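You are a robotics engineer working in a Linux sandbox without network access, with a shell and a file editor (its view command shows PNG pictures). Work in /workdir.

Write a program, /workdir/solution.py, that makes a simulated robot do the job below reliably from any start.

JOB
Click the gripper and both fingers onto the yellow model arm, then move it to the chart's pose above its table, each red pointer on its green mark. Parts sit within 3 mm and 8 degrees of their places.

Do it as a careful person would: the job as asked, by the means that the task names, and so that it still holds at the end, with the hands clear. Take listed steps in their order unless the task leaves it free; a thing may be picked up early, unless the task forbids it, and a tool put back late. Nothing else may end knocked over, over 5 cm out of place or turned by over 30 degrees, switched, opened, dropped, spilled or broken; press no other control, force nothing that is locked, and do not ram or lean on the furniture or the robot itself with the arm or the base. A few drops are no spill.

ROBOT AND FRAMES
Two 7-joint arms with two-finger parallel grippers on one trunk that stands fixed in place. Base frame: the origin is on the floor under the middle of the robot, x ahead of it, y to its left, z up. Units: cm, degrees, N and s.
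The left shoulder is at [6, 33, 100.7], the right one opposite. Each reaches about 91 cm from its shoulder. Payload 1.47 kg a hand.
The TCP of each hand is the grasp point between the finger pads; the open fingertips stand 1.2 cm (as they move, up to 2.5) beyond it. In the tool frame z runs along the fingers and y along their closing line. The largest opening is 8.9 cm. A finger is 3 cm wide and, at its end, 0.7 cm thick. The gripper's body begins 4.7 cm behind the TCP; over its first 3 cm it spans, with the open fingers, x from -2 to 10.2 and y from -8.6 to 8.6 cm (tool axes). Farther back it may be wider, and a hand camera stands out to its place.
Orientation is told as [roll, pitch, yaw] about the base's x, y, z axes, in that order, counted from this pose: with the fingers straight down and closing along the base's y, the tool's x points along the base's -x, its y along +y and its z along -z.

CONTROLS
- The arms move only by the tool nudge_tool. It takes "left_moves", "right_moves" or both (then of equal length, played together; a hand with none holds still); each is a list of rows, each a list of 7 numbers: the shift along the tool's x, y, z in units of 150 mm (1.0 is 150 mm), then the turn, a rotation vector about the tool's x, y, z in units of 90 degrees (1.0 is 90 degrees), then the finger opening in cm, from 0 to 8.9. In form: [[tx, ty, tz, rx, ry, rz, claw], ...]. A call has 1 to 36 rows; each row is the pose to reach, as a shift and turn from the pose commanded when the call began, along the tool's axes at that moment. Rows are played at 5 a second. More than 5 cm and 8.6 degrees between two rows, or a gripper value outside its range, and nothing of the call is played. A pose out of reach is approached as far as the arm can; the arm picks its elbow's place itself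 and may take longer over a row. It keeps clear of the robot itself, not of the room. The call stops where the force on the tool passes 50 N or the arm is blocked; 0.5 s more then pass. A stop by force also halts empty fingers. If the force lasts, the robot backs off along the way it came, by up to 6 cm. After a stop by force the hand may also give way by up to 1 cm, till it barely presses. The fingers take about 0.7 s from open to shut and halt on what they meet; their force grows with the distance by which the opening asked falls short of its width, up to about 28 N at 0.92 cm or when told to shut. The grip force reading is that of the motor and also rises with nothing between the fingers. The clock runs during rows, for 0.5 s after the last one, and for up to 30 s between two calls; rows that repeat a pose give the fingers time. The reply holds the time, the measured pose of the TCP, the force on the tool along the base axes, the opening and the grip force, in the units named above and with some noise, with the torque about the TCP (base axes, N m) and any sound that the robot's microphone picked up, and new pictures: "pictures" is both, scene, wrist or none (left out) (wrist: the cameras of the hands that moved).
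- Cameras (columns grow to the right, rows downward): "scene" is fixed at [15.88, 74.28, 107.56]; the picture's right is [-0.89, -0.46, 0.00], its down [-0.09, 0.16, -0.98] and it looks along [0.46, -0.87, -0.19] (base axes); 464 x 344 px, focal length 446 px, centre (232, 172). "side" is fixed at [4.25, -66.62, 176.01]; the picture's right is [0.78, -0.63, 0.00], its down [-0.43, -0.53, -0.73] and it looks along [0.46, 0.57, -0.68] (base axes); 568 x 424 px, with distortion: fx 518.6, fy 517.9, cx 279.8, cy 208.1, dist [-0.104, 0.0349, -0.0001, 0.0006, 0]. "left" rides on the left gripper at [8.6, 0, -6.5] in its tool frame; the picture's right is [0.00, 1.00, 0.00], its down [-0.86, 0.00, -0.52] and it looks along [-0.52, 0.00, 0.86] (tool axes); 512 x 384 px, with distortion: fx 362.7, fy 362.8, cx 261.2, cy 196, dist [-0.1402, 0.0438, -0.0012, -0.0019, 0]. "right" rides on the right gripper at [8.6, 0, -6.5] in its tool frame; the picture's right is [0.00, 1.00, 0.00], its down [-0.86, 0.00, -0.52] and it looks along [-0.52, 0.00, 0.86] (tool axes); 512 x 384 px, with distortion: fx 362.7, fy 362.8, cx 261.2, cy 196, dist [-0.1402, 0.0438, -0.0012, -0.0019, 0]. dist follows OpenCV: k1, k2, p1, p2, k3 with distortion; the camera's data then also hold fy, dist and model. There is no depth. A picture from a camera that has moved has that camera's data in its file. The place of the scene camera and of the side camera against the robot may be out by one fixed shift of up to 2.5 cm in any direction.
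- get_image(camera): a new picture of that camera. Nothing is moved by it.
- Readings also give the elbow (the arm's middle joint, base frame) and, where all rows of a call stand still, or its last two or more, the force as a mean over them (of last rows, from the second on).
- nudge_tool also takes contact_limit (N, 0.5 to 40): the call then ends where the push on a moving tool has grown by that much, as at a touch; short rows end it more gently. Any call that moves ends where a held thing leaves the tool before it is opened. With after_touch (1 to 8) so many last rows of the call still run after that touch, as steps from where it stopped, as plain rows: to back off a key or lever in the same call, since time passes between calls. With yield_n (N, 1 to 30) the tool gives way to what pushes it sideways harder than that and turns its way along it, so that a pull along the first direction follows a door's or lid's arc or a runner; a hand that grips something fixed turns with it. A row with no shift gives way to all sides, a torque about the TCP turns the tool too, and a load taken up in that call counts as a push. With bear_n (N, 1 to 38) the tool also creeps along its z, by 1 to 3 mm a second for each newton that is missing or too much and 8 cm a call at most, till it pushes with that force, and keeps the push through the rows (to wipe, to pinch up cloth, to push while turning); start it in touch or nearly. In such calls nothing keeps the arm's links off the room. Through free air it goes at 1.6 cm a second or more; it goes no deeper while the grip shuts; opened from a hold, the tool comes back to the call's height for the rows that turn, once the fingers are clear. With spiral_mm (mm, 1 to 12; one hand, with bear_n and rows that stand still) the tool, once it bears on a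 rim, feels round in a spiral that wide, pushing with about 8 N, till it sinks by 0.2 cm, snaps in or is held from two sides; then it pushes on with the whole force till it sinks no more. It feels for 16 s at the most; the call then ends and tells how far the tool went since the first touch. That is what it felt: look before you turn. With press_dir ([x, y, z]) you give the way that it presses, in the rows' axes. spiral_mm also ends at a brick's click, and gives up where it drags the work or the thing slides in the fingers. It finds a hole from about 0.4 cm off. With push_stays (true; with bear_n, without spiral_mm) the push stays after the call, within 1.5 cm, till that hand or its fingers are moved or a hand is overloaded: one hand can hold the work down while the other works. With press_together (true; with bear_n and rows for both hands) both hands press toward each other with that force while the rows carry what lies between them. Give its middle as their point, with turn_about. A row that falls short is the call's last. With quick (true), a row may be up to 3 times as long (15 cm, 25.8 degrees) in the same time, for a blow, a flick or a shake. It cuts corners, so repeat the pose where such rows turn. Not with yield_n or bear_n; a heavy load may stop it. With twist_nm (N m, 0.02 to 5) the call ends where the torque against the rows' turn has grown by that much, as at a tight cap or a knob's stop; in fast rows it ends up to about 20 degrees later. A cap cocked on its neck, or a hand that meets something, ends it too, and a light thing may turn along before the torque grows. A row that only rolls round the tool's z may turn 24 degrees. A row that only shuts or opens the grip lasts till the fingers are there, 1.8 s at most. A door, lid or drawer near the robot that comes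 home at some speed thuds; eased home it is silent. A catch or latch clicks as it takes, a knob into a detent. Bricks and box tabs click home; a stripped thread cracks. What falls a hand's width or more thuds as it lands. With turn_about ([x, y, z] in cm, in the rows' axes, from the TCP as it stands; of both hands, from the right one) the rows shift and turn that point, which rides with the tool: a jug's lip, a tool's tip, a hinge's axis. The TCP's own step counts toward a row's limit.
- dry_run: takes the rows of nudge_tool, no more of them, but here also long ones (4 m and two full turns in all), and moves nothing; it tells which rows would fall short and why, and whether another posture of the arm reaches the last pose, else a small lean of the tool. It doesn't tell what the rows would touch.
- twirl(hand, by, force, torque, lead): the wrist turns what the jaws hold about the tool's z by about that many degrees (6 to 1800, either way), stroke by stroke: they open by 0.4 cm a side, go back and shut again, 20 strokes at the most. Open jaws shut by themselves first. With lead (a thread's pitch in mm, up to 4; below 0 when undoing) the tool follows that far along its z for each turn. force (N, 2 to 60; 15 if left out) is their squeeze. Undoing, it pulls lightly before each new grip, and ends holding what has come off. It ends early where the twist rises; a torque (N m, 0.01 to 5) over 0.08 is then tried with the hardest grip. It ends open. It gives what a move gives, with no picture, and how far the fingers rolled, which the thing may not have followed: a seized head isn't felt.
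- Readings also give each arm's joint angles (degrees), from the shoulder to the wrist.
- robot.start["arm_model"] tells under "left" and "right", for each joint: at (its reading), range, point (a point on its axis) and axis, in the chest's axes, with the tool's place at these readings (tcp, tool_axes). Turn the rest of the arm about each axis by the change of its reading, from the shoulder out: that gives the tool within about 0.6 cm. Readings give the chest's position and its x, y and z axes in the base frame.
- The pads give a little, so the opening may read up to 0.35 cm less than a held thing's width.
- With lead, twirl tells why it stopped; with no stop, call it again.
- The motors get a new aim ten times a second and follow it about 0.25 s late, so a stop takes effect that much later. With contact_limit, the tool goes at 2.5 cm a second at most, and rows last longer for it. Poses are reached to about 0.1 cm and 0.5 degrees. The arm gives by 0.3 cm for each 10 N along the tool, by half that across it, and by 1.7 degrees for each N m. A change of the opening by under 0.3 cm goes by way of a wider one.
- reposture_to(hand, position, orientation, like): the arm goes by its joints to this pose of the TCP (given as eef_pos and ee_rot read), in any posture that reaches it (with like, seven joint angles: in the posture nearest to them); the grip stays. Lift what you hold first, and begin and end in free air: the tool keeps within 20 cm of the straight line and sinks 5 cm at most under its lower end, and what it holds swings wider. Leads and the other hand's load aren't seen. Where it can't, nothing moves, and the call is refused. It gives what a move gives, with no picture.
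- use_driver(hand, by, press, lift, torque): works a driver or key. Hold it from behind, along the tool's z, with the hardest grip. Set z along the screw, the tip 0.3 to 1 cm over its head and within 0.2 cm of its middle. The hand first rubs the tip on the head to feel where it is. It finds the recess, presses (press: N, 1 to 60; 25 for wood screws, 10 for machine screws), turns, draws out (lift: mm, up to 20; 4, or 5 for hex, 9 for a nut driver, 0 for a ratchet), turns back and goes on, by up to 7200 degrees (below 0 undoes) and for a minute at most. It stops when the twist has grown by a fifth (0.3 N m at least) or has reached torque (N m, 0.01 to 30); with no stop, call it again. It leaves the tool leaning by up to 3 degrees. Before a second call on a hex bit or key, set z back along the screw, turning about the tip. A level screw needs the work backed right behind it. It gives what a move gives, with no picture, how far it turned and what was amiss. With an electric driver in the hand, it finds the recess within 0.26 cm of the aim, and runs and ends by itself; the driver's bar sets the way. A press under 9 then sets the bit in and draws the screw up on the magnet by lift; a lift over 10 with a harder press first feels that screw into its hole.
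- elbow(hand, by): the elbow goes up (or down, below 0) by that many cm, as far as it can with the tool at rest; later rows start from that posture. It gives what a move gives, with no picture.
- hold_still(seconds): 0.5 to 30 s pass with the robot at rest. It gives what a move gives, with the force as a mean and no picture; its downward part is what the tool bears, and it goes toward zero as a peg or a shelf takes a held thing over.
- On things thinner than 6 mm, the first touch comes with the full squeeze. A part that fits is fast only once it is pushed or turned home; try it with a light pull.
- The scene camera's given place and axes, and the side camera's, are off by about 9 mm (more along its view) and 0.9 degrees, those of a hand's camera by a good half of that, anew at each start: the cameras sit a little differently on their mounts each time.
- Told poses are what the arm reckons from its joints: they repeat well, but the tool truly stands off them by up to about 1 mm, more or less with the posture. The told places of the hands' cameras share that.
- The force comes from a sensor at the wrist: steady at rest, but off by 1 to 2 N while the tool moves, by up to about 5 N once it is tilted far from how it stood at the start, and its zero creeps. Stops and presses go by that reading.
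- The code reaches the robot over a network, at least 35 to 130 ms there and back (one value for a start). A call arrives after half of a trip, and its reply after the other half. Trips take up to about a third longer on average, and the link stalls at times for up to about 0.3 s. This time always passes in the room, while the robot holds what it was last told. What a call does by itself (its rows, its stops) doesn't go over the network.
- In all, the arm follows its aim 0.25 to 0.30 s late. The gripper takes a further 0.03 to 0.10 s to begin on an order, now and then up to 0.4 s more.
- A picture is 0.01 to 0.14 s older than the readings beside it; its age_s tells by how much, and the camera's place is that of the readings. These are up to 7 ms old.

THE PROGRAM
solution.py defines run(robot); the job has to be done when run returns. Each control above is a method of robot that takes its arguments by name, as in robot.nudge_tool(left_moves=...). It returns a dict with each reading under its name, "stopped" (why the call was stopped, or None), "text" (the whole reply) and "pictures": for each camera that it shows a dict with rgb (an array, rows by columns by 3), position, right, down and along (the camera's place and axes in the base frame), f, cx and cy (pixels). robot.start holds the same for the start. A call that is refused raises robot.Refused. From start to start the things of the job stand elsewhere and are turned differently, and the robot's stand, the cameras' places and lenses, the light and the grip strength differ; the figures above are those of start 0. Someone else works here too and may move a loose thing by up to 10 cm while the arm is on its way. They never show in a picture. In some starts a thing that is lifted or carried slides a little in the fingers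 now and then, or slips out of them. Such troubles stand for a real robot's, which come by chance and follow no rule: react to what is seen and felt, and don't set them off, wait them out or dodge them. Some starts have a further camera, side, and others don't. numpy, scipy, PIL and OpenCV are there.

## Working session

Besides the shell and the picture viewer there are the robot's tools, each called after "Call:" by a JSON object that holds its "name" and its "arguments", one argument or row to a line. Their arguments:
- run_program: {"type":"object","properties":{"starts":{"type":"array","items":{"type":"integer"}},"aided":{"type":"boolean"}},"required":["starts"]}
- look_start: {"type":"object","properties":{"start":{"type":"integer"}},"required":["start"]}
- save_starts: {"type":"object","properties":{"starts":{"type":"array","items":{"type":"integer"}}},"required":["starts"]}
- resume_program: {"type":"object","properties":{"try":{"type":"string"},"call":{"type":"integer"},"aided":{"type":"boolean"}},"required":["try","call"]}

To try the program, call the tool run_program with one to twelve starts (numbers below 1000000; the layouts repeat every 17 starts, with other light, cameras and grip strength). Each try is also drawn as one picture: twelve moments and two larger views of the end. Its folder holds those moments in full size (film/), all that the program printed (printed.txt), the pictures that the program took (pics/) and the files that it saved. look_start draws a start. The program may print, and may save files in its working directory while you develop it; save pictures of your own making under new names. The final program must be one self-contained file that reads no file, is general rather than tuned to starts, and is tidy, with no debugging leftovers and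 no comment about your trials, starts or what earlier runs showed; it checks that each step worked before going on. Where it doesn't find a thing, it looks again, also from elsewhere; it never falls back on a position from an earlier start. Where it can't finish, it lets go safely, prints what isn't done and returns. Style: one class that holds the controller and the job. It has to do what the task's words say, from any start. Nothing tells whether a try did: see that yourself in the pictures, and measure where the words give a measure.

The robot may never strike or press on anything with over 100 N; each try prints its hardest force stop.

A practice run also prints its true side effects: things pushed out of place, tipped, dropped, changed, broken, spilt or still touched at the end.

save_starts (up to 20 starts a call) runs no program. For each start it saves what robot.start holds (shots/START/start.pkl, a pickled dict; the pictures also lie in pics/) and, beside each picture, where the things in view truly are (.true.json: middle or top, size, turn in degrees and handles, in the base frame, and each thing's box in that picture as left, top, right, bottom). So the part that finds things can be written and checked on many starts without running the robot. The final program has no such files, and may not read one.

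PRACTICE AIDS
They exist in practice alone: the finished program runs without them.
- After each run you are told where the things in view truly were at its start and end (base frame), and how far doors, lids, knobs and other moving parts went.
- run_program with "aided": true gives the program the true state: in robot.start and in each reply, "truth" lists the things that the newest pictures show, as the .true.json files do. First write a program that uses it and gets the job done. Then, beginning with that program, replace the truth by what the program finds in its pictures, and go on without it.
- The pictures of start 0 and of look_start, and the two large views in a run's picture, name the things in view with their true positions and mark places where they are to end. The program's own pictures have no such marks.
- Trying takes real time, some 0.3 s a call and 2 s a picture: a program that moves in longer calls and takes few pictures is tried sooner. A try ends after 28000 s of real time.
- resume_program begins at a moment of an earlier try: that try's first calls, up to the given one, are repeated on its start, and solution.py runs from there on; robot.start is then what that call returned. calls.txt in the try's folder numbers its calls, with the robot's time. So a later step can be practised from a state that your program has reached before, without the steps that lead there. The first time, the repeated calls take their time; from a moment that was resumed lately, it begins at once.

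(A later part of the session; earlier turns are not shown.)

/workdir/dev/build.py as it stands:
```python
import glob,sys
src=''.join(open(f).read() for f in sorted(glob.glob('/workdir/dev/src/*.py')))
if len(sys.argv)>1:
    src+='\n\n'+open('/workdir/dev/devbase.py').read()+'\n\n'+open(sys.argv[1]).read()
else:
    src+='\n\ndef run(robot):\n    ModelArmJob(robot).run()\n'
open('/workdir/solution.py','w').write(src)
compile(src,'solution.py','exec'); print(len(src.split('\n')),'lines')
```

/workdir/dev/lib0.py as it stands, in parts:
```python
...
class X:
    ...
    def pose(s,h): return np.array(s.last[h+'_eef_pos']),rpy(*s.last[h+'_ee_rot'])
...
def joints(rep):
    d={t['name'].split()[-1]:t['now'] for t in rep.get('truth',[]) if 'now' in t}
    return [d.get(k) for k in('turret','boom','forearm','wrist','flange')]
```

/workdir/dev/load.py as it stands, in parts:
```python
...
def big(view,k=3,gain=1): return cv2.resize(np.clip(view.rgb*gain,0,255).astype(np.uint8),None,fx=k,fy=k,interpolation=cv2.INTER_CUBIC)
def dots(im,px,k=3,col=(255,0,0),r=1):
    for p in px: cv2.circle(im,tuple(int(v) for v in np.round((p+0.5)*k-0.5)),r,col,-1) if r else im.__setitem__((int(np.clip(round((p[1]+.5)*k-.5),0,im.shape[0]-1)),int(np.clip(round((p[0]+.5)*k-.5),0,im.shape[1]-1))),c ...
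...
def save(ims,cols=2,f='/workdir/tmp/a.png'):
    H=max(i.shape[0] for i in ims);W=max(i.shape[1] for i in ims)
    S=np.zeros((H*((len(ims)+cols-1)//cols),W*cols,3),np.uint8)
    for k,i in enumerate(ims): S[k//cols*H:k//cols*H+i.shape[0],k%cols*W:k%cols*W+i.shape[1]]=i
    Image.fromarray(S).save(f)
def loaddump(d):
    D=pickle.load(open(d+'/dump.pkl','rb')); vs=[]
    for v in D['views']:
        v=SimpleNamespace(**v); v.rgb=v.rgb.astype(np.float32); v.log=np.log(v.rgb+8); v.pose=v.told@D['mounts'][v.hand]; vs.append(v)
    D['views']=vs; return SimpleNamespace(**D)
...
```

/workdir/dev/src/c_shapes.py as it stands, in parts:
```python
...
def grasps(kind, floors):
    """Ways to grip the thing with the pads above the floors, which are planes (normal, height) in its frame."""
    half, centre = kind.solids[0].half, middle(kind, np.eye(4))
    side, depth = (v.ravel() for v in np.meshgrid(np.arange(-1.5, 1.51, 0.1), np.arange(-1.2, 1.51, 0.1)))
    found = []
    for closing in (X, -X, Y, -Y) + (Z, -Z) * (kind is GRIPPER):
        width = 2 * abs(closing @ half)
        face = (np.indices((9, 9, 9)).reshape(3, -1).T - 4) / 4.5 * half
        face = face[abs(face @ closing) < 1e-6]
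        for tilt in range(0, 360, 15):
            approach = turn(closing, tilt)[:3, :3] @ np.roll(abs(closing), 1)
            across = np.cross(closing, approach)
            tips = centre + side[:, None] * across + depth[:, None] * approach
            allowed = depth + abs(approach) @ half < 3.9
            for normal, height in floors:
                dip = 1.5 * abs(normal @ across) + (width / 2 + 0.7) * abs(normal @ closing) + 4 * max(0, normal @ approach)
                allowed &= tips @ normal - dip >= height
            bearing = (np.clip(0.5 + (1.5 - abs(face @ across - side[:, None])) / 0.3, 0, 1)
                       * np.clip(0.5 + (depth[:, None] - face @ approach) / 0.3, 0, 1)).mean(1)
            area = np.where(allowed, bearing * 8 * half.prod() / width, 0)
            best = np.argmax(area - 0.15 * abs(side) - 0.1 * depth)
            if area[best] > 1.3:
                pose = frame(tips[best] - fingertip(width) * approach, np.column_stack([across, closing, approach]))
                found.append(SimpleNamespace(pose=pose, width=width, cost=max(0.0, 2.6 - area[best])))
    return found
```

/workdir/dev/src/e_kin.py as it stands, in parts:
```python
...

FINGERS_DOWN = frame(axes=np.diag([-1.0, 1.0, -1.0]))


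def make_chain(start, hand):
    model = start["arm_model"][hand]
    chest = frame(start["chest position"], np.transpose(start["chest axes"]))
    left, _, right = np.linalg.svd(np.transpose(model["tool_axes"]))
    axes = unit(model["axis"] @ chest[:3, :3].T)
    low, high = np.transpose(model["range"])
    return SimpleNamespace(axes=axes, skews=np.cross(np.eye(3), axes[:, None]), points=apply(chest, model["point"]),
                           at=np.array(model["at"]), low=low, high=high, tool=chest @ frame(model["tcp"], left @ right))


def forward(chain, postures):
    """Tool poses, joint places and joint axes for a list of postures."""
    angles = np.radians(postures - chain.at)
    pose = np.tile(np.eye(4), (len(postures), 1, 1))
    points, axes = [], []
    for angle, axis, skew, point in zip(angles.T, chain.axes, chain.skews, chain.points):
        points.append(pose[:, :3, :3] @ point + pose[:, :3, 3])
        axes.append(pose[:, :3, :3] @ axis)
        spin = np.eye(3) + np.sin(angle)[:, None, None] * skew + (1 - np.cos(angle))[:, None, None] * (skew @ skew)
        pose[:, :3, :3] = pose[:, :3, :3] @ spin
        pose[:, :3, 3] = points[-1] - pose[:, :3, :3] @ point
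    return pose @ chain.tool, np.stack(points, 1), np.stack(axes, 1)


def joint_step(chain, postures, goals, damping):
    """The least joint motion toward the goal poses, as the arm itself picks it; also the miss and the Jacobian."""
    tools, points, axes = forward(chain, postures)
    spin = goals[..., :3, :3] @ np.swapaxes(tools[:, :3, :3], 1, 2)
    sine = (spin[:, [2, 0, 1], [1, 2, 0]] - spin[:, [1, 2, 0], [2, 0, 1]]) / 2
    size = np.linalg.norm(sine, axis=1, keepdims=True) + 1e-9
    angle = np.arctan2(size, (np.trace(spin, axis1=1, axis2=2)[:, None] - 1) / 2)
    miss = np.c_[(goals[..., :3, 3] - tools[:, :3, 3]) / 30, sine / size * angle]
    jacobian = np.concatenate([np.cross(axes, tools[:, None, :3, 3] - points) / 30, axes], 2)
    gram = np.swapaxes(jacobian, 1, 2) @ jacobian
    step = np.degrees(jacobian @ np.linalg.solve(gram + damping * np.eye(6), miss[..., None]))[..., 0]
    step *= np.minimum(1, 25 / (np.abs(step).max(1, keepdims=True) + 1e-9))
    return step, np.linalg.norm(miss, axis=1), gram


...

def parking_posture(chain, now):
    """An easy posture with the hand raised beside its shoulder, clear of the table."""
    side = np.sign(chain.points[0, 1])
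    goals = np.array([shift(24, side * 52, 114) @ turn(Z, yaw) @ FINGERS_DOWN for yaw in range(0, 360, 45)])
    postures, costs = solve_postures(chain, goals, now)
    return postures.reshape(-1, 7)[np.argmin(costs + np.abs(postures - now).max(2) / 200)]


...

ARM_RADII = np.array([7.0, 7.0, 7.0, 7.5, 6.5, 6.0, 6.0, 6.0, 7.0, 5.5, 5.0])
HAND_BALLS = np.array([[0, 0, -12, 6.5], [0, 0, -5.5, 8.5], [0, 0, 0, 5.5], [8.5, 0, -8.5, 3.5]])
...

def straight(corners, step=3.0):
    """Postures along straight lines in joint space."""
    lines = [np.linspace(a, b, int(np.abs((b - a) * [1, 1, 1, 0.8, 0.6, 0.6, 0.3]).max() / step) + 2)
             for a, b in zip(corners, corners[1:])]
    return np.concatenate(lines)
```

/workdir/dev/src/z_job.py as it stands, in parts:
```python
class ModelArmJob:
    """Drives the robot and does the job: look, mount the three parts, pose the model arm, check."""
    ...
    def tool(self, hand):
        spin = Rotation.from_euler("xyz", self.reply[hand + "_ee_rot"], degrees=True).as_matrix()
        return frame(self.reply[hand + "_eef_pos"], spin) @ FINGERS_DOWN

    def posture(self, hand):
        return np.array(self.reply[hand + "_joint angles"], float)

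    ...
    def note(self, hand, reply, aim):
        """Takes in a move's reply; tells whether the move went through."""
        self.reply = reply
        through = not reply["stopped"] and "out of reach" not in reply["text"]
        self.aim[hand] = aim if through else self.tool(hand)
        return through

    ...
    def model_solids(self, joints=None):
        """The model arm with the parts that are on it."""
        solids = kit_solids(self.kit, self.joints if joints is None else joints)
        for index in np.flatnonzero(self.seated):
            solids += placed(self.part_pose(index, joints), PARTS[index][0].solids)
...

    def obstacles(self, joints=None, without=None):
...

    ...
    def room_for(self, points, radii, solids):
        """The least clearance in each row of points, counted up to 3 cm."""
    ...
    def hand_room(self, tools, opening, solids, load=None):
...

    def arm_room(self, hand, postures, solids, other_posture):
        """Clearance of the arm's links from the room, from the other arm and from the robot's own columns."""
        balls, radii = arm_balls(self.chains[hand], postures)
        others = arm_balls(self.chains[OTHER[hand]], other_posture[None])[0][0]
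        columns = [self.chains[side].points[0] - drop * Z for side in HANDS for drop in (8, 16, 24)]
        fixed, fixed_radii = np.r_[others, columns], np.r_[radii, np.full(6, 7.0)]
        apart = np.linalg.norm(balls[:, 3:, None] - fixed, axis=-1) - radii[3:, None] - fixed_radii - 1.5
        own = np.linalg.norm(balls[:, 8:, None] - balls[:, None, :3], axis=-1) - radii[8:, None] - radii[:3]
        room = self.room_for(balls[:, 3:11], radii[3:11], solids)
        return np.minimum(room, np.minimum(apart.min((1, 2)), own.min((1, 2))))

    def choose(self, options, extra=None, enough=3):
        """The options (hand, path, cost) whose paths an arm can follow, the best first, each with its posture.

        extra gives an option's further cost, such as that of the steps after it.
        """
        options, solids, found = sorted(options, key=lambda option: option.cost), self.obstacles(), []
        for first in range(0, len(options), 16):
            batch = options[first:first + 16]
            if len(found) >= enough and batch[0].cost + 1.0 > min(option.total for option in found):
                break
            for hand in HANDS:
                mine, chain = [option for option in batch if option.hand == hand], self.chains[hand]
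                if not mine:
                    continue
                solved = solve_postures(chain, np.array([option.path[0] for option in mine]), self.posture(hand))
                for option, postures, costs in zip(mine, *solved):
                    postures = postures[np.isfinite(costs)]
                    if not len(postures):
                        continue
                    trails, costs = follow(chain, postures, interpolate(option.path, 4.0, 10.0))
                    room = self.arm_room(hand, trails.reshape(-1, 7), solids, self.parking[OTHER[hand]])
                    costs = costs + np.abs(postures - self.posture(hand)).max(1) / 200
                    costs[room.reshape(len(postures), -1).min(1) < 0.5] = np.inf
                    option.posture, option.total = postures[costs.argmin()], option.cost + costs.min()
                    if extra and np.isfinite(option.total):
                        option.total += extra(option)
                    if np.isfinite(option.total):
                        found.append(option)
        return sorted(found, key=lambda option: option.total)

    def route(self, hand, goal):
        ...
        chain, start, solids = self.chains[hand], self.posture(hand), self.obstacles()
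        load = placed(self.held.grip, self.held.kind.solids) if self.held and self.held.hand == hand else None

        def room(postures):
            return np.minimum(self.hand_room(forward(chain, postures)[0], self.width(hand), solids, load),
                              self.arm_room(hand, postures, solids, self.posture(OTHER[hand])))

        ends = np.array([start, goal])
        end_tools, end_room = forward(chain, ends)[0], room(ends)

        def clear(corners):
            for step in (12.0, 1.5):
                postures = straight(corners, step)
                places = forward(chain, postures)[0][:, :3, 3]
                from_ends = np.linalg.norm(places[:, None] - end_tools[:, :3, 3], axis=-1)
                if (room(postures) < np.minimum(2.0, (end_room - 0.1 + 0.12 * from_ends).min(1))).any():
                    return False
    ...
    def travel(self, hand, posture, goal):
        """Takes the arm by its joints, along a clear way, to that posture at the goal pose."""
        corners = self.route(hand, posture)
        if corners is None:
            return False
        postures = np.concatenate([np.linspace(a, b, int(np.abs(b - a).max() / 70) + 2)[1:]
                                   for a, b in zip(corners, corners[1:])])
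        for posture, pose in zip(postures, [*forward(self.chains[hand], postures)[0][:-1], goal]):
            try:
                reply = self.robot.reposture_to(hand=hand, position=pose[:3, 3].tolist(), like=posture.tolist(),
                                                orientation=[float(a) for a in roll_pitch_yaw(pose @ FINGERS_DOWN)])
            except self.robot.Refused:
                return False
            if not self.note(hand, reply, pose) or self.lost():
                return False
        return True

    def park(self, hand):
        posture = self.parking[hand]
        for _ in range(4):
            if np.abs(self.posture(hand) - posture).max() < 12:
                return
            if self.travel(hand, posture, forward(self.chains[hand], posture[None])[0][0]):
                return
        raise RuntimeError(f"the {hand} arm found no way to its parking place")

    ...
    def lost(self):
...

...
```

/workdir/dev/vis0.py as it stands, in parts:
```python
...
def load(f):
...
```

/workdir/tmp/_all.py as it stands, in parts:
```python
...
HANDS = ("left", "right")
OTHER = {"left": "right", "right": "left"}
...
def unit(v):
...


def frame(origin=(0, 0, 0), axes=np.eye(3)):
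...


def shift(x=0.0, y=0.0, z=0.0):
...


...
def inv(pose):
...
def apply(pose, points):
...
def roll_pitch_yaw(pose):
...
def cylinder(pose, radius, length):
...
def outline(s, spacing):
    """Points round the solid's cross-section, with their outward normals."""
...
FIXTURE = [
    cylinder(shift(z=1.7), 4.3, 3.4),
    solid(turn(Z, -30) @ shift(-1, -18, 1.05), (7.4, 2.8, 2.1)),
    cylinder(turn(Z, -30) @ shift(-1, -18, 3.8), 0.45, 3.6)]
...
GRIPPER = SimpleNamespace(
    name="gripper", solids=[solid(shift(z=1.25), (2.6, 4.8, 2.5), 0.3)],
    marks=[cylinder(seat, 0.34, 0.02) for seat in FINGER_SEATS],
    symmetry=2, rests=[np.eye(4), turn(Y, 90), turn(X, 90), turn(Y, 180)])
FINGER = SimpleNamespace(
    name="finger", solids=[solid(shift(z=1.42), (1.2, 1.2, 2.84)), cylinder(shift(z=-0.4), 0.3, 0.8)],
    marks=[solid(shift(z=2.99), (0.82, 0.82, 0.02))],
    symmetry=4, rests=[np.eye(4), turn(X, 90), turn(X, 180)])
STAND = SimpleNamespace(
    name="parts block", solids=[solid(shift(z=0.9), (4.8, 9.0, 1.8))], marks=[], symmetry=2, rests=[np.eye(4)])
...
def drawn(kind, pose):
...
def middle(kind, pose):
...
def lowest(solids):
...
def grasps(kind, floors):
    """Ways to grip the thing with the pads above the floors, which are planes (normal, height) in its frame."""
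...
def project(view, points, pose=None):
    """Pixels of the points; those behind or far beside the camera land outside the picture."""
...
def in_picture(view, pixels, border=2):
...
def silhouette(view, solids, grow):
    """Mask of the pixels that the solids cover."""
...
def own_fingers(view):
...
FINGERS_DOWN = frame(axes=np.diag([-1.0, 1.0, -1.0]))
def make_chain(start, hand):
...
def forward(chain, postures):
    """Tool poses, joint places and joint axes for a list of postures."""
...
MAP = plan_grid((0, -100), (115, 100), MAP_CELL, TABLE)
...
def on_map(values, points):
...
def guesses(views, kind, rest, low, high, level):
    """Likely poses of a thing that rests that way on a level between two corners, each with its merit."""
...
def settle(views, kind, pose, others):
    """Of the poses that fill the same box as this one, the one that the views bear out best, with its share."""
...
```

View /workdir/tmp/a.png

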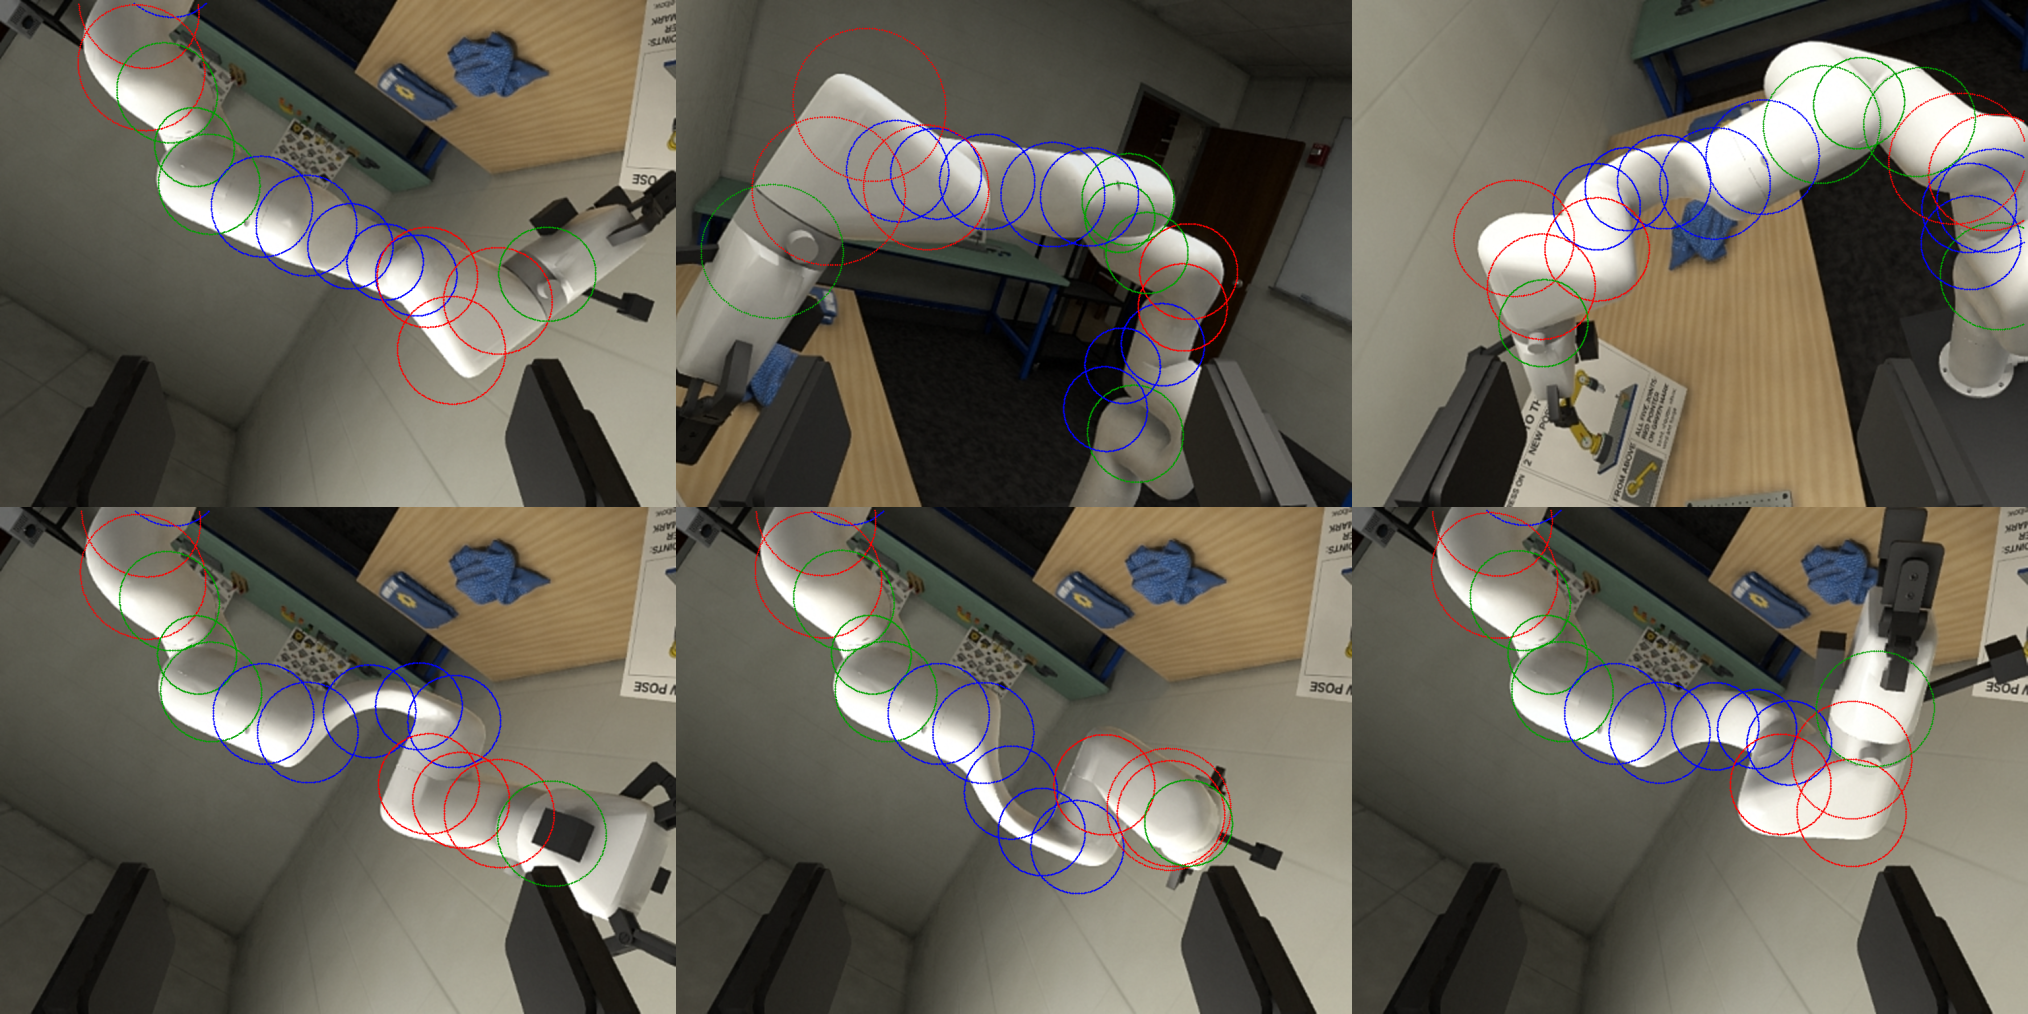

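```bash
cd /workdir/dev; cat > e11.py <<'E'
def run(robot):
    s=robot.start
    print({k:s[k] for k in s if 'joint' in k or 'eef' in k or 'ee_rot' in k or 'elbow' in k})
    ch=make_chain(s,'left'); q=np.array(s['left_joint angles'])
    def tr(q2):
        T=forward(ch,np.array([q2],float))[0][0]
        try:
            r=robot.reposture_to(hand='left',position=T[:3,3].tolist(),orientation=[float(a) for a in roll_pitch_yaw(T@FINGERS_DOWN)],like=list(map(float,q2)))
            print('ok',np.array(q2),np.array(r['left_joint angles'])); return True
        except robot.Refused as e: print('no',np.array(q2),e); return False
    for k in range(7):
        for d in(10,-10):
            if tr(q+d*np.eye(7)[k]): tr(q)
E
python3 build.py e11.py; sed -n 104,124p ../runs/016_start5/calls.txt | tr '\n' ';'
```

```text
1707 lines
104 141.7 s get_image;105 143.6 s nudge_tool;106 145.2 s nudge_tool;107 147.5 s nudge_tool;108 148.8 s reposture_to;109 150.7 s reposture_to;110 153.9 s reposture_to;
```

Call:
{"name": "resume_program", "arguments": {
  "try": "016_start5",
  "call": 109
}}

```text
start 5: the program ran to its end; ended at 189 s after 28 calls; force stops 0; side effects: ma finger1 is still touched; picture: runs/019_start5/film.png
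truly, at the start (base frame, cm): model gripper middle [42.8, -3.5, 75.2], turned -10.0 degrees; model finger middle [43.5, 2.6, 75.9], turned 106.0 degrees; model finger middle [45.3, 17.6, 75.9], turned 139.0 degrees; model forearm middle [59.1, 5.6, 92.2], turned to 120.0 degrees (shut 0.0, open 120.0); model arm flange middle [60.5, -0.3, 98.5], turned to 0.0 degrees (shut -30.0, open 150.0); model arm wrist middle [60.5, -0.3, 96.2], turned to -60.0 degrees (shut -90.0, open 120.0); model arm boom middle [58.1, 3.9, 86.3], turned to -60.0 degrees (shut -60.0, open 60.0); parts block middle [52.7, 15.0, 74.9], turned -90.0 degrees; red hose plug middle [41.4, 35.3, 74.7], turned -7.0 degrees; model arm turret middle [61.8, 0.4, 81.9], turned to 30.0 degrees (shut -120.0, open 120.0); black hose plug middle [52.2, 36.3, 74.7], turned -7.0 degrees; yellow hose plug middle [48.6, 42.8, 74.7], turned -7.0 degrees; blue hose plug middle [45.0, 46.8, 74.7], turned -7.0 degrees
truly, at the end (base frame, cm): model gripper middle [60.5, -0.3, 100.2], turned -60.0 degrees; model finger middle [61.2, -1.4, 102.5], turned 120.0 degrees; model finger middle [64.4, -3.1, 118.5], turned 179.0 degrees; model arm flange middle [60.5, -0.3, 98.5], turned to -0.0 degrees (shut -30.0, open 150.0); model arm wrist middle [60.5, -0.3, 96.2], turned to -59.8 degrees (shut -90.0, open 120.0); model forearm middle [59.1, 5.6, 92.2], turned to 120.0 degrees (shut 0.0, open 120.0); model arm boom middle [58.1, 3.9, 86.3], turned to -60.0 degrees (shut -60.0, open 60.0); model arm turret middle [61.8, 0.4, 81.9], turned to 30.0 degrees (shut -120.0, open 120.0)
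truly, parts that move: model forearm turns from 0 (shut) to 120 (open) degrees: 120 at the start, 120 to 120 on the way, 120 at the end; model arm flange turns from -30 (shut) to 150 (open) degrees: 0 at the start, 0 to 0 on the way, -0 at the end; model arm wrist turns from -90 (shut) to 120 (open) degrees: -60 at the start, -60 to -59.8 on the way, -59.8 at the end; model arm boom turns from -60 (shut) to 60 (open) degrees: -60 at the start, -60 to -60 on the way, -60 at the end; model arm turret turns from -120 (shut) to 120 (open) degrees: 30 at the start, 30 to 30 on the way, 30 at the end
47.9   80.7 -118.5  -29.5  -38.5] [  57.8   28.   -45.5   80.5 -120.7  -28.7  -37.5]
ok [  59.3   18.7  -47.9   80.7 -118.5  -29.5  -38.5] [  57.8   18.5  -45.8   80.4 -119.7  -29.1  -37.7]
ok [  59.3    8.7  -47.9   80.7 -118.5  -29.5  -38.5] [  57.8    8.8  -46.1   80.  -120.2  -29.3  -36.9]
ok [  59.3   18.7  -47.9   80.7 -118.5  -29.5  -38.5] [  56.9   18.1  -44.6   80.2 -120.8  -28.9  -37. ]
ok [  59.3   18.7  -37.9   80.7 -118.5  -29.5  -38.5] [  59.7   18.8  -38.6   80.7 -118.   -29.6  -38.8]
ok [  59.3   18.7  -47.9   80.7 -118.5  -29.5  -38.5] [  56.6   18.4  -44.1   79.7 -121.4  -29.   -36.3]
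ok [  59.3   18.7  -57.9   80.7 -118.5  -29.5  -38.5] [  58.9   18.6  -57.4   80.8 -118.4  -29.3  -38.7]
ok [  59.3   18.7  -47.9   80.7 -118.5  -29.5  -38.5] [  59.2   18.8  -48.    80.4 -119.   -29.5  -37.9]
ok [  59.3   18.7  -47.9   90.7 -118.5  -29.5  -38.5] [  58.1   18.3  -46.3   90.8 -118.8  -28.8  -38.6]
ok [  59.3   18.7  -47.9   80.7 -118.5  -29.5  -38.5] [  58.9   18.9  -47.4   80.  -119.7  -29.6  -37.1]
ok [  59.3   18.7  -47.9   70.7 -118.5  -29.5  -38.5] [  59.    19.2  -47.9   69.6 -119.5  -29.9  -36.9]
ok [  59.3   18.7  -47.9   80.7 -118.5  -29.5  -38.5] [  57.7   18.   -45.6   81.2 -119.   -28.6  -38.8]
ok [  59.3   18.7  -47.9   80.7 -108.5  -29.5  -38.5] [  57.8   18.6  -46.    80.  -109.9  -29.3  -37.5]
ok [  59.3   18.7  -47.9   80.7 -118.5  -29.5  -38.5] [  59.5   18.8  -48.4   81.  -117.4  -29.6  -39.5]
ok [  59.3   18.7  -47.9   80.7 -128.5  -29.5  -38.5] [  58.6   18.7  -47.2   80.7 -128.2  -29.4  -38.9]
ok [  59.3   18.7  -47.9   80.7 -118.5  -29.5  -38.5] [  56.8   18.1  -44.2   80.3 -121.2  -28.5  -36.9]
ok [  59.3   18.7  -47.9   80.7 -118.5  -19.5  -38.5] [  57.9   18.5  -45.9   79.9 -120.9  -19.2  -36.4]
ok [  59.3   18.7  -47.9   80.7 -118.5  -29.5  -38.5] [  57.    18.   -44.4   80.4 -121.3  -28.4  -36.7]
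ok [  59.3   18.7  -47.9   80.7 -118.5  -39.5  -38.5] [  58.8   18.6  -47.3   80.9 -118.   -39.3  -39.1]
ok [  59.3   18.7  -47.9   80.7 -118.5  -29.5  -38.5] [  59.4   19.1  -48.4   80.6 -117.6  -29.7  -39. ]
ok [  59.3   18.7  -47.9   80.7 -118.5  -29.5  -28.5] [  60.9   19.2  -50.4   81.1 -116.3  -29.9  -30.2]
ok [  59.3   18.7  -47.9   80.7 -118.5  -29.5  -38.5] [  59.8   19.1  -48.7   80.4 -118.4  -29.7  -38.3]
ok [  59.3   18.7  -47.9   80.7 -118.5  -29.5  -48.5] [  58.1   18.4  -46.2   80.5 -119.5  -29.   -47.7]
ok [  59.3   18.7  -47.9   80.7 -118.5  -29.5  -38.5] [  59.3   19.1  -48.3   80.3 -118.1  -30.1  -38.6]
```

```bash
cd /workdir/dev; cat > harness.py <<'E'
from load import *
import time
_j=open('/workdir/dev/src/z_job.py').read()
exec(compile(_j,'/workdir/dev/src/z_job.py','exec'))
KINDS={k.name:k for k in(GRIPPER,FINGER,STAND)}
class Fake:
    class Refused(Exception): pass
    def __init__(s,n): s.start=pickle.load(open(f'/workdir/shots/{n%17}/start.pkl','rb'))
def job(d,k=-1):
    D=loaddump(d); n=int(d.split('start')[-1]); j=ModelArmJob(Fake(n)); v=D.views[k]
    j.kit,j.mounts,j.bare,j.heights,j.table=D.kit,D.mounts,D.bare,D.heights,D.table
    j.joints,j.seated=v.joints.copy(),list(v.seated)
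    j.loose=[SimpleNamespace(kind=KINDS[a],pose=p,merit=1) for a,p in v.loose]
    j.reply=dict(j.reply)
    for h in HANDS: put(j,h,v.q if h==v.hand else j.parking[h])
    return j,D
def put(j,h,q):
    T=forward(j.chains[h],np.array([q],float))[0][0]
    j.reply[h+'_joint angles']=list(q); j.reply[h+'_eef_pos']=T[:3,3]; j.reply[h+'_ee_rot']=roll_pitch_yaw(T@FINGERS_DOWN); j.aim[h]=T
E
cat > t1.py <<'E'
from load import *
ims=[]
for d,ks in(('016_start9',(0,1,5)),('016_start16',(5,6,7))):
    D=loaddump('/workdir/runs/'+d)
    ims+=[big(D.views[k],1) for k in ks]
save(ims,3)
E
python3 t1.py
```

```text
(no output)
```

View /workdir/tmp/a.png

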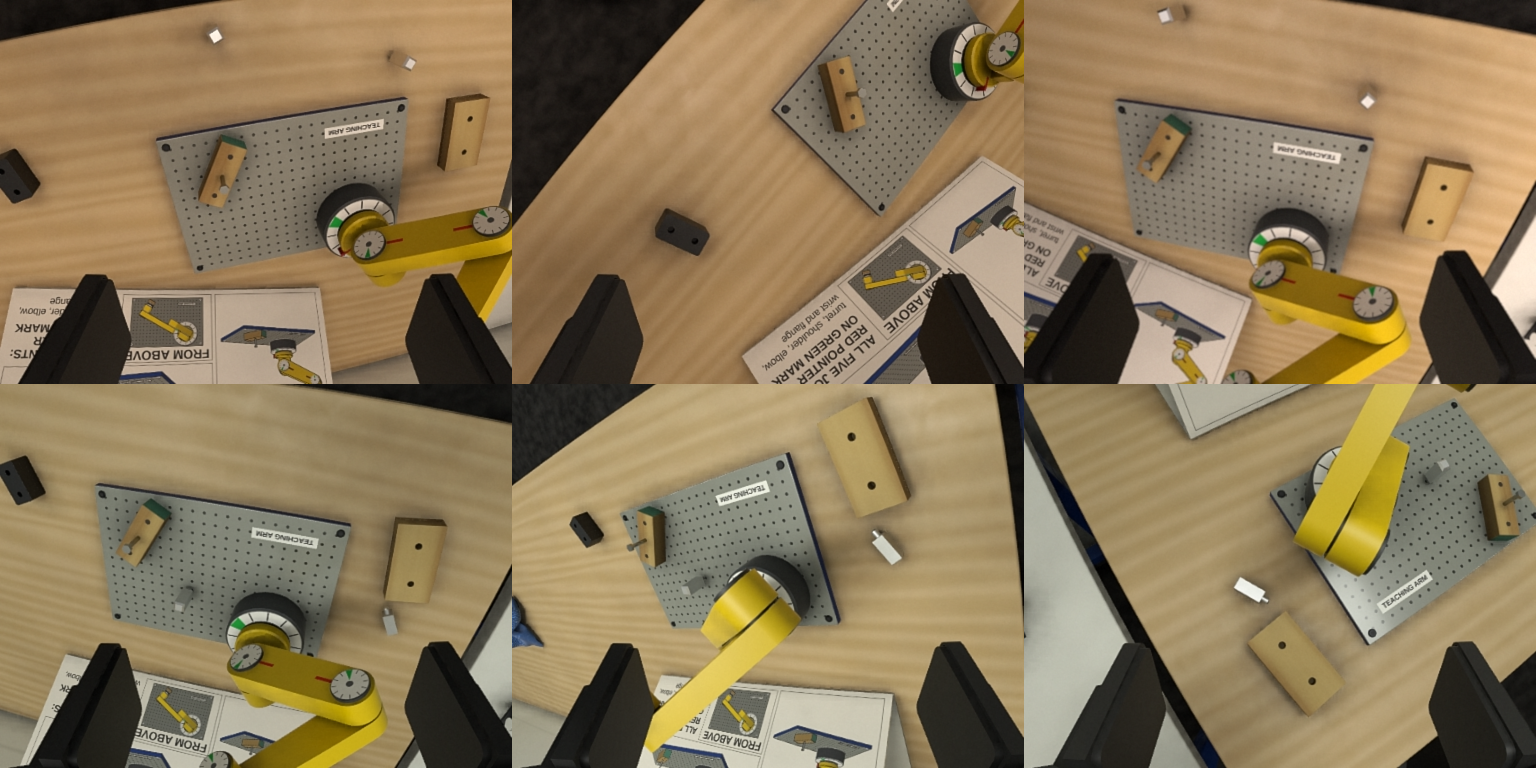

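```bash
cd /workdir/dev; cat > t1.py <<'E'
from harness import *
j,D=job('/workdir/runs/016_start16')
th=[t for t in j.loose if t.kind is FINGER][0]; print(inv(j.kit)@th.pose)
others=j.obstacles(without=th)
ground=(th.pose[2,:3], lowest(drawn(FINGER, th.pose)) + 0.2 - th.pose[2, 3])
for g in grasps(FINGER,[ground]):
    tool=th.pose@g.pose
    lean=np.degrees(np.arccos(np.clip(-tool[2,2],-1,1)))
    if lean>76 or abs(tool[2,1])>0.1: continue
    print(tool[:3,2],tool[:3,0],'%.1f'%g.cost,j.hand_room([tool@shift(z=-b) for b in(0,1,2,3.5,5,7,9)],2.4,others),j.hand_room([tool],2.4,[]))
c=((j.kit[:2,3]-MAP[0,0,:2])).round().astype(int)
np.set_printoptions(linewidth=250)
print(j.heights[c[0]-12:c[0]+22:2,c[1]-6:c[1]+34:2].round().astype(int))
j,D=job('/workdir/runs/016_start9',9)
V=D.views[:10]
for v in V: v.covered=silhouette(v, own_fingers(v) + j.model_solids()[len(FIXTURE):], 2)
for m,p in guesses(V,FINGER,FINGER.rests[0],np.array([38,-24.]),np.array([48,-12.]),j.table):
    ring = middle(FINGER, p) + outline(cylinder(np.eye(4), FINGER.solids[0].half.max() + 1.8, 1), 0.7)[0]
    print(m,p[:3,3],on_map(j.bare,ring).mean(),settle(V,FINGER,p,j.obstacles())[1])
print(j.bare[36:50,74:90].astype(int))
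E
python3 t1.py
```

```text
[[-0.48 -0.    0.88 -4.44]
 [ 0.88 -0.    0.48 13.4 ]
 [ 0.    1.    0.   -0.41]
 [ 0.    0.    0.    1.  ]]
[ 0.85  0.46 -0.26] [-0.23 -0.12 -0.97] 0.9 [-6.28 -6.02 -5.76 -5.37 -4.98 -4.47 -3.95] [-6.28]
[ 0.23  0.12 -0.97] [-0.85 -0.46 -0.26] 0.9 [-1.6  -1.47 -1.49 -1.5  -1.43 -1.43 -1.44] [0.5]
[ 0.  0. -1.] [-0.88 -0.48 -0.  ] 0.0 [-1.39 -1.39 -1.39 -1.46 -1.46 -1.46 -1.42] [0.59]
[-0.23 -0.12 -0.97] [-0.85 -0.46  0.26] 0.9 [-0.16 -0.19 -0.22 -0.22  0.06  1.27  2.61] [0.5]
[-0.85 -0.46 -0.26] [-0.23 -0.12  0.97] 0.9 [-2.54 -2.77 -3.4  -4.22 -5.94 -7.03 -8.62] [-2.54]
[-0.85 -0.46 -0.26] [ 0.23  0.12 -0.97] 0.9 [-6.28 -6.02 -5.76 -5.37 -5.94 -7.03 -8.62] [-6.28]
[-0.23 -0.12 -0.97] [ 0.85  0.46 -0.26] 0.9 [-0.47 -0.48 -0.48 -0.46  0.36  2.04  2.61] [0.5]
[ 0.  0. -1.] [0.88 0.48 0.  ] 0.0 [-1.39 -1.39 -1.39 -1.46 -1.46 -1.46 -1.42] [0.59]
[ 0.23  0.12 -0.97] [0.85 0.46 0.26] 0.9 [-1.6  -1.47 -1.49 -1.5  -1.43 -1.43 -1.44] [0.5]
[ 0.85  0.46 -0.26] [0.23 0.12 0.97] 0.9 [-1.32 -1.34 -1.08 -0.69 -0.3   0.25  0.77] [-1.25]
[[ 0  0  0  0  0  0  0  0  0  0  0  0  0  0  0  0  2  6 11 13]
 [ 0  0  0  0  0  0  0  0  0  0  0  0  0  0  0  0  2  6 11 15]
 [ 0  0  0  0  0  0  0  0  0  0  0  0  0  0  0  0  2  6 11 15]
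 [ 0  0  0  0  0  0  0  0  0  0  0  0  0  0  0  0  2  6 11 15]
 [ 0  0  0  0  0  0  0  0  0  0  0  0  0  0  0  0  2  6 11 15]
 [ 0  0  0  0  0  0  0  0  0  0  0  0  0  0  0  0  2  6 11 15]
 [ 0  0  0  0  0  0  0  0  0  0  0  0  0  0  0  0  2  6 11 15]
 [ 0  0  0  0  0  0  0  0  0  0  0  0  0  0  0  0  2  6 11 15]
 [ 0  0  0  0  0  0  0  0  0  0  0  0  0  0  0  0  2  6 11 15]
 [ 0  0  0  0  0  0  0  0  0  0  0  0  0  0  0  0  2  6 11 15]
 [ 0  0  0  0  0  0  0  0  0  0  0  0  0  0  0  0  2  6 11 15]
 [ 0  0  0  0  0  0  0  0  0  0  0  0  0  0  0  0  2  6 11 15]
 [ 0  0  0  0  0  0  0  0  0  0  0  0  0  0  0  0  2  6 11 15]
 [ 0  0  0  0  0  0  0  0  0  0  0  0  0  0  0  0  2  6 11 15]
 [ 2  2  2  2  2  2  2  0  0  0  0  0  0  0  0  0  2  6 11 15]
 [ 6  6  6  6  6  6  6  6  6  0  0  0  0  0  0  0  2  6 11 15]
 [11 11 11 11 11 11 11 11 11  0  0  0  0  0  0  0  2  6 11 15]]
0.42903802 [ 42.72 -18.16  74.81] 0.7142857142857143 0.5131975839852039
[[0 0 0 0 0 0 0 0 0 0 0 0 0 0 0 0]
 [0 0 0 0 0 0 0 0 0 0 0 0 0 0 0 0]
 [0 0 0 0 0 0 0 0 0 0 0 0 0 0 0 0]
 [0 0 0 0 0 0 0 0 0 0 0 0 0 0 0 0]
 [0 0 0 0 0 0 0 0 0 0 0 0 1 1 1 1]
 [1 1 1 1 1 1 1 1 1 1 1 1 1 1 1 1]
 [1 1 1 1 1 1 1 1 1 1 1 1 1 1 1 1]
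 [1 1 1 1 1 1 1 1 1 1 1 1 1 1 1 1]
 [1 1 1 1 1 1 1 1 1 1 1 1 1 1 1 1]
 [1 1 1 1 1 1 1 1 1 1 1 1 1 1 1 1]
 [1 1 1 1 1 1 1 1 1 1 1 1 1 1 1 1]
 [1 1 1 1 1 1 1 1 1 1 1 1 1 1 1 1]
 [1 1 1 1 1 1 1 1 1 1 1 1 1 1 1 1]
 [1 1 1 1 1 1 1 1 1 1 1 1 1 1 1 1]]
```

```bash
cd /workdir/dev; python3 - <<'E'
import re
f='src/e_kin.py'; s=open(f).read()
a=s.index('FINGERS_DOWN = '); b=s.index('def joint_step')
s=s[:a]+'''FINGERS_DOWN = frame(axes=np.diag([-1.0, 1.0, -1.0]))
# Balls round the arm and the hand: the link, the place seen from the shoulder with all joints at zero, the radius.
BALLS = np.array([
    [0, 0, 0, 0, 7.5], [1, 0, 7, 0, 7], [1, 0, 6, 9, 6], [1, 0, 0, 16, 6], [2, 1, 0, 23, 6], [2, 5.3, 0, 29.3, 6],
    [3, 5.3, -7.5, 29.3, 5.8], [3, 1, -5.5, 35, 5.2], [3, -2.5, 0, 39, 5.2], [4, -2.5, 0, 45, 5.2], [4, -2.5, 0, 50, 5.2],
    [4, -2.5, -1, 57, 4.8], [4, -2.5, -4.5, 55, 4.8], [4, -2.5, -7, 59.5, 4.5], [4, -2.5, -7, 63.5, 4.8],
    [5, -2.5, 0, 63.5, 5.2], [5, -10.1, 0, 61.5, 5.6], [5, -9, 0, 68, 5.6], [6, -10.1, 0, 74, 5.2]])
HAND_BALLS = np.array([[0, 0, -12, 6.5], [0, 0, -5.5, 8.5], [0, 0, 0, 5.5], [8.5, 0, -8.5, 3.5]])
BALL_LINKS = np.r_[BALLS[:, 0], np.full(len(HAND_BALLS), 7)].astype(int)
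BALL_RADII = np.r_[BALLS[:, 4], HAND_BALLS[:, 3]]


def make_chain(start, hand):
    model = start["arm_model"][hand]
    chest = frame(start["chest position"], np.transpose(start["chest axes"]))
    left, _, right = np.linalg.svd(np.transpose(model["tool_axes"]))
    axes = unit(model["axis"] @ chest[:3, :3].T)
    low, high = np.transpose(model["range"])
    chain = SimpleNamespace(axes=axes, skews=np.cross(np.eye(3), axes[:, None]), points=apply(chest, model["point"]),
                            at=np.array(model["at"]), low=low, high=high, tool=chest @ frame(model["tcp"], left @ right))
    upright = link_poses(chain, np.zeros((1, 7)))[0]
    chain.balls = np.r_[[apply(inv(upright[int(link)]), chain.points[0] + chest[:3, :3] @ place) for link, *place, _ in BALLS],
                        HAND_BALLS[:, :3]]
    return chain


def link_poses(chain, postures):
    """For each posture, how the seven links have moved from where the chain has them, and the tool's pose."""
    angles = np.radians(postures - chain.at)[..., None, None]
    poses = np.tile(np.eye(4), (len(postures), 8, 1, 1))
    poses[:, :7, :3, :3] += np.sin(angles) * chain.skews + (1 - np.cos(angles)) * (chain.skews @ chain.skews)
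    poses[:, :7, :3, 3] = chain.points - (poses[:, :7, :3, :3] @ chain.points[..., None])[..., 0]
    poses[:, 7] = chain.tool
    for k in range(1, 8):
        poses[:, k] = poses[:, k - 1] @ poses[:, k]
    return poses


def tool_poses(chain, postures):
    return link_poses(chain, np.reshape(postures, (-1, 7)))[:, 7]


def arm_balls(chain, postures):
    poses = link_poses(chain, np.reshape(postures, (-1, 7)))[:, BALL_LINKS]
    return (poses[..., :3, :3] @ chain.balls[..., None])[..., 0] + poses[..., :3, 3]


'''+s[b:]
s=s.replace('''    tools, points, axes = forward(chain, postures)
    spin = goals''','''    poses = link_poses(chain, postures)
    tools, axes = poses[:, 7], (poses[:, :7, :3, :3] @ chain.axes[..., None])[..., 0]
    points = (poses[:, :7, :3, :3] @ chain.points[..., None])[..., 0] + poses[:, :7, :3, 3]
    spin = goals''')
a=s.index('ARM_RADII = '); b=s.index('def straight')
s=s[:a]+s[b:]
open(f,'w').write(s)

f='src/z_job.py'; s=open(f).read()
a=s.index('        balls, radii = arm_balls(self.chains[hand], postures)'); b=s.index('    def choose')
s=s[:a]+'''        balls, other = arm_balls(self.chains[hand], postures), arm_balls(self.chains[OTHER[hand]], other_posture)[0]
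        columns = [self.chains[side].points[0] - drop * Z for side in HANDS for drop in (8, 16, 24)]

        def apart(mine, centres, radii):
            return (np.linalg.norm(balls[:, mine, None] - centres, axis=-1) - BALL_RADII[mine, None] - radii).min((1, 2))

        outer = (BALL_LINKS >= 2) & (BALL_LINKS < 7)
        return np.min([self.room_for(balls[:, outer], BALL_RADII[outer], solids),
                       apart(BALL_LINKS >= 2, other, BALL_RADII + 1.5), apart(BALL_LINKS >= 4, columns, 7.0),
                       apart(BALL_LINKS >= 5, balls[:, None, BALL_LINKS < 2], BALL_RADII[BALL_LINKS < 2])], axis=0)

'''+s[b:]
s=s.replace('''                    room = self.arm_room(hand, trails.reshape(-1, 7), solids, self.parking[OTHER[hand]])
                    costs = costs + np.abs(postures - self.posture(hand)).max(1) / 200
                    costs[room.reshape(len(postures), -1).min(1) < 0.5] = np.inf
''','''                    room = self.arm_room(hand, trails, solids, self.parking[OTHER[hand]]).reshape(len(postures), -1).min(1)
                    costs += np.abs(postures - self.posture(hand)).max(1) / 200 + np.where(room > 1.0, 2 - room / 1.5, np.inf)
''')
s=s.replace('forward(chain, postures)[0]','tool_poses(chain, postures)').replace('forward(chain, ends)[0]','tool_poses(chain, ends)')
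s=s.replace('forward(self.chains[hand], posture[None])[0][0]','tool_poses(self.chains[hand], posture)[0]')
a=s.index('        postures = np.concatenate([np.linspace(a, b, int(np.abs(b - a).max() / 70)'); b=s.index('    def park')
s=s[:a]+'''        behind, ahead = corners[0], list(corners[1:])
        while ahead:
            pose = tool_poses(self.chains[hand], ahead[0])[0] if ahead[1:] else goal
            stride = np.abs(ahead[0] - behind).max()
            reply = self.reposture(hand, ahead[0], pose) if stride < 70 else None
            if reply is None and stride > 10:
                ahead.insert(0, (behind + ahead[0]) / 2)
            elif reply is None or not self.note(hand, reply, pose) or self.lost():
                return False
            else:
                behind = ahead.pop(0)
        return True

    def reposture(self, hand, posture, pose):
        try:
            return self.robot.reposture_to(hand=hand, position=pose[:3, 3].tolist(), like=posture.tolist(),
                                           orientation=[float(a) for a in roll_pitch_yaw(pose @ FINGERS_DOWN)])
        except self.robot.Refused:
            return None

'''+s[b:]
s=s.replace('''not reply["stopped"] and "out of reach" not in reply["text"]''','''not (reply["stopped"] or "out of reach" in reply["text"] or "leant on" in reply["text"])''')
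open(f,'w').write(s)
f='src/c_shapes.py'; s=open(f).read()
s=s.replace('if area[best] > 1.3:','if area[best] > 0.85:')
open(f,'w').write(s)
E
grep -n "forward(" src/*.py; sed -i 's/T=forward(j.chains\[h\],np.array(\[q\],float))\[0\]\[0\]/T=tool_poses(j.chains[h],q)[0]/' harness.py
cat > t1.py <<'E'
from harness import *
for n in range(17):
    st=pickle.load(open(f'/workdir/shots/{n}/start.pkl','rb'))
    o=[]
    for h in HANDS:
        ch=make_chain(st,h); T=tool_poses(ch,np.zeros(7))[0]; o+=[T[:3,3]-ch.points[0],T[:3,0]]
    if n<3 or n>15: print(n,*o,st['chest position'])
j,D=job('/workdir/runs/016_start12',18)
print(j.arm_room('right',D.views[18].q,j.obstacles(),j.parking['left']))
ch=make_chain(pickle.load(open('/workdir/shots/6/start.pkl','rb')),'right')
D=loaddump('/workdir/runs/018_start6'); V=[v for v in D.views if hasattr(v,'qr')]; ims=[]
for k in (2,9,11):
    v=V[k]; im=big(v,1)
    for c,q in((D.chains['right'],v.qr),(D.chains['left'],v.q)):
        c.balls=make_chain(pickle.load(open('/workdir/shots/6/start.pkl','rb')),'right' if c is D.chains['right'] else 'left').balls
        for p,rr in zip(arm_balls(c,q)[0],BALL_RADII):
            if apply(inv(v.pose),p)[2]<15: continue
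            a=unit(p-v.pose[:3,3]); u=unit(np.cross(a,Z)); w=np.cross(a,u); t=np.linspace(0,6.283,200)[:,None]
            px=project(v,p+rr*(u*np.cos(t)+w*np.sin(t))); dots(im,px[in_picture(v,px)],1,(255,0,0),0)
    ims.append(im)
save(ims,3)
E
python3 t1.py
```

```text
0 [-10.08  -0.    88.22] [-1.  0. -0.] [-10.09   0.01  88.23] [-1. -0. -0.] [0.01, 0.02, 100.72]
1 [-10.1   -0.01  88.23] [-1. -0. -0.] [-10.1   -0.    88.24] [-1. -0.  0.] [-0.02, 0.01, 100.71]
2 [-10.09  -0.01  88.23] [-1. -0.  0.] [-10.09  -0.01  88.23] [-1. -0.  0.] [-0.0, -0.02, 100.69]
16 [-10.11  -0.01  88.23] [-1. -0. -0.] [-10.11  -0.    88.23] [-1. -0. -0.] [-0.02, -0.01, 100.7]
[-0.45]
```

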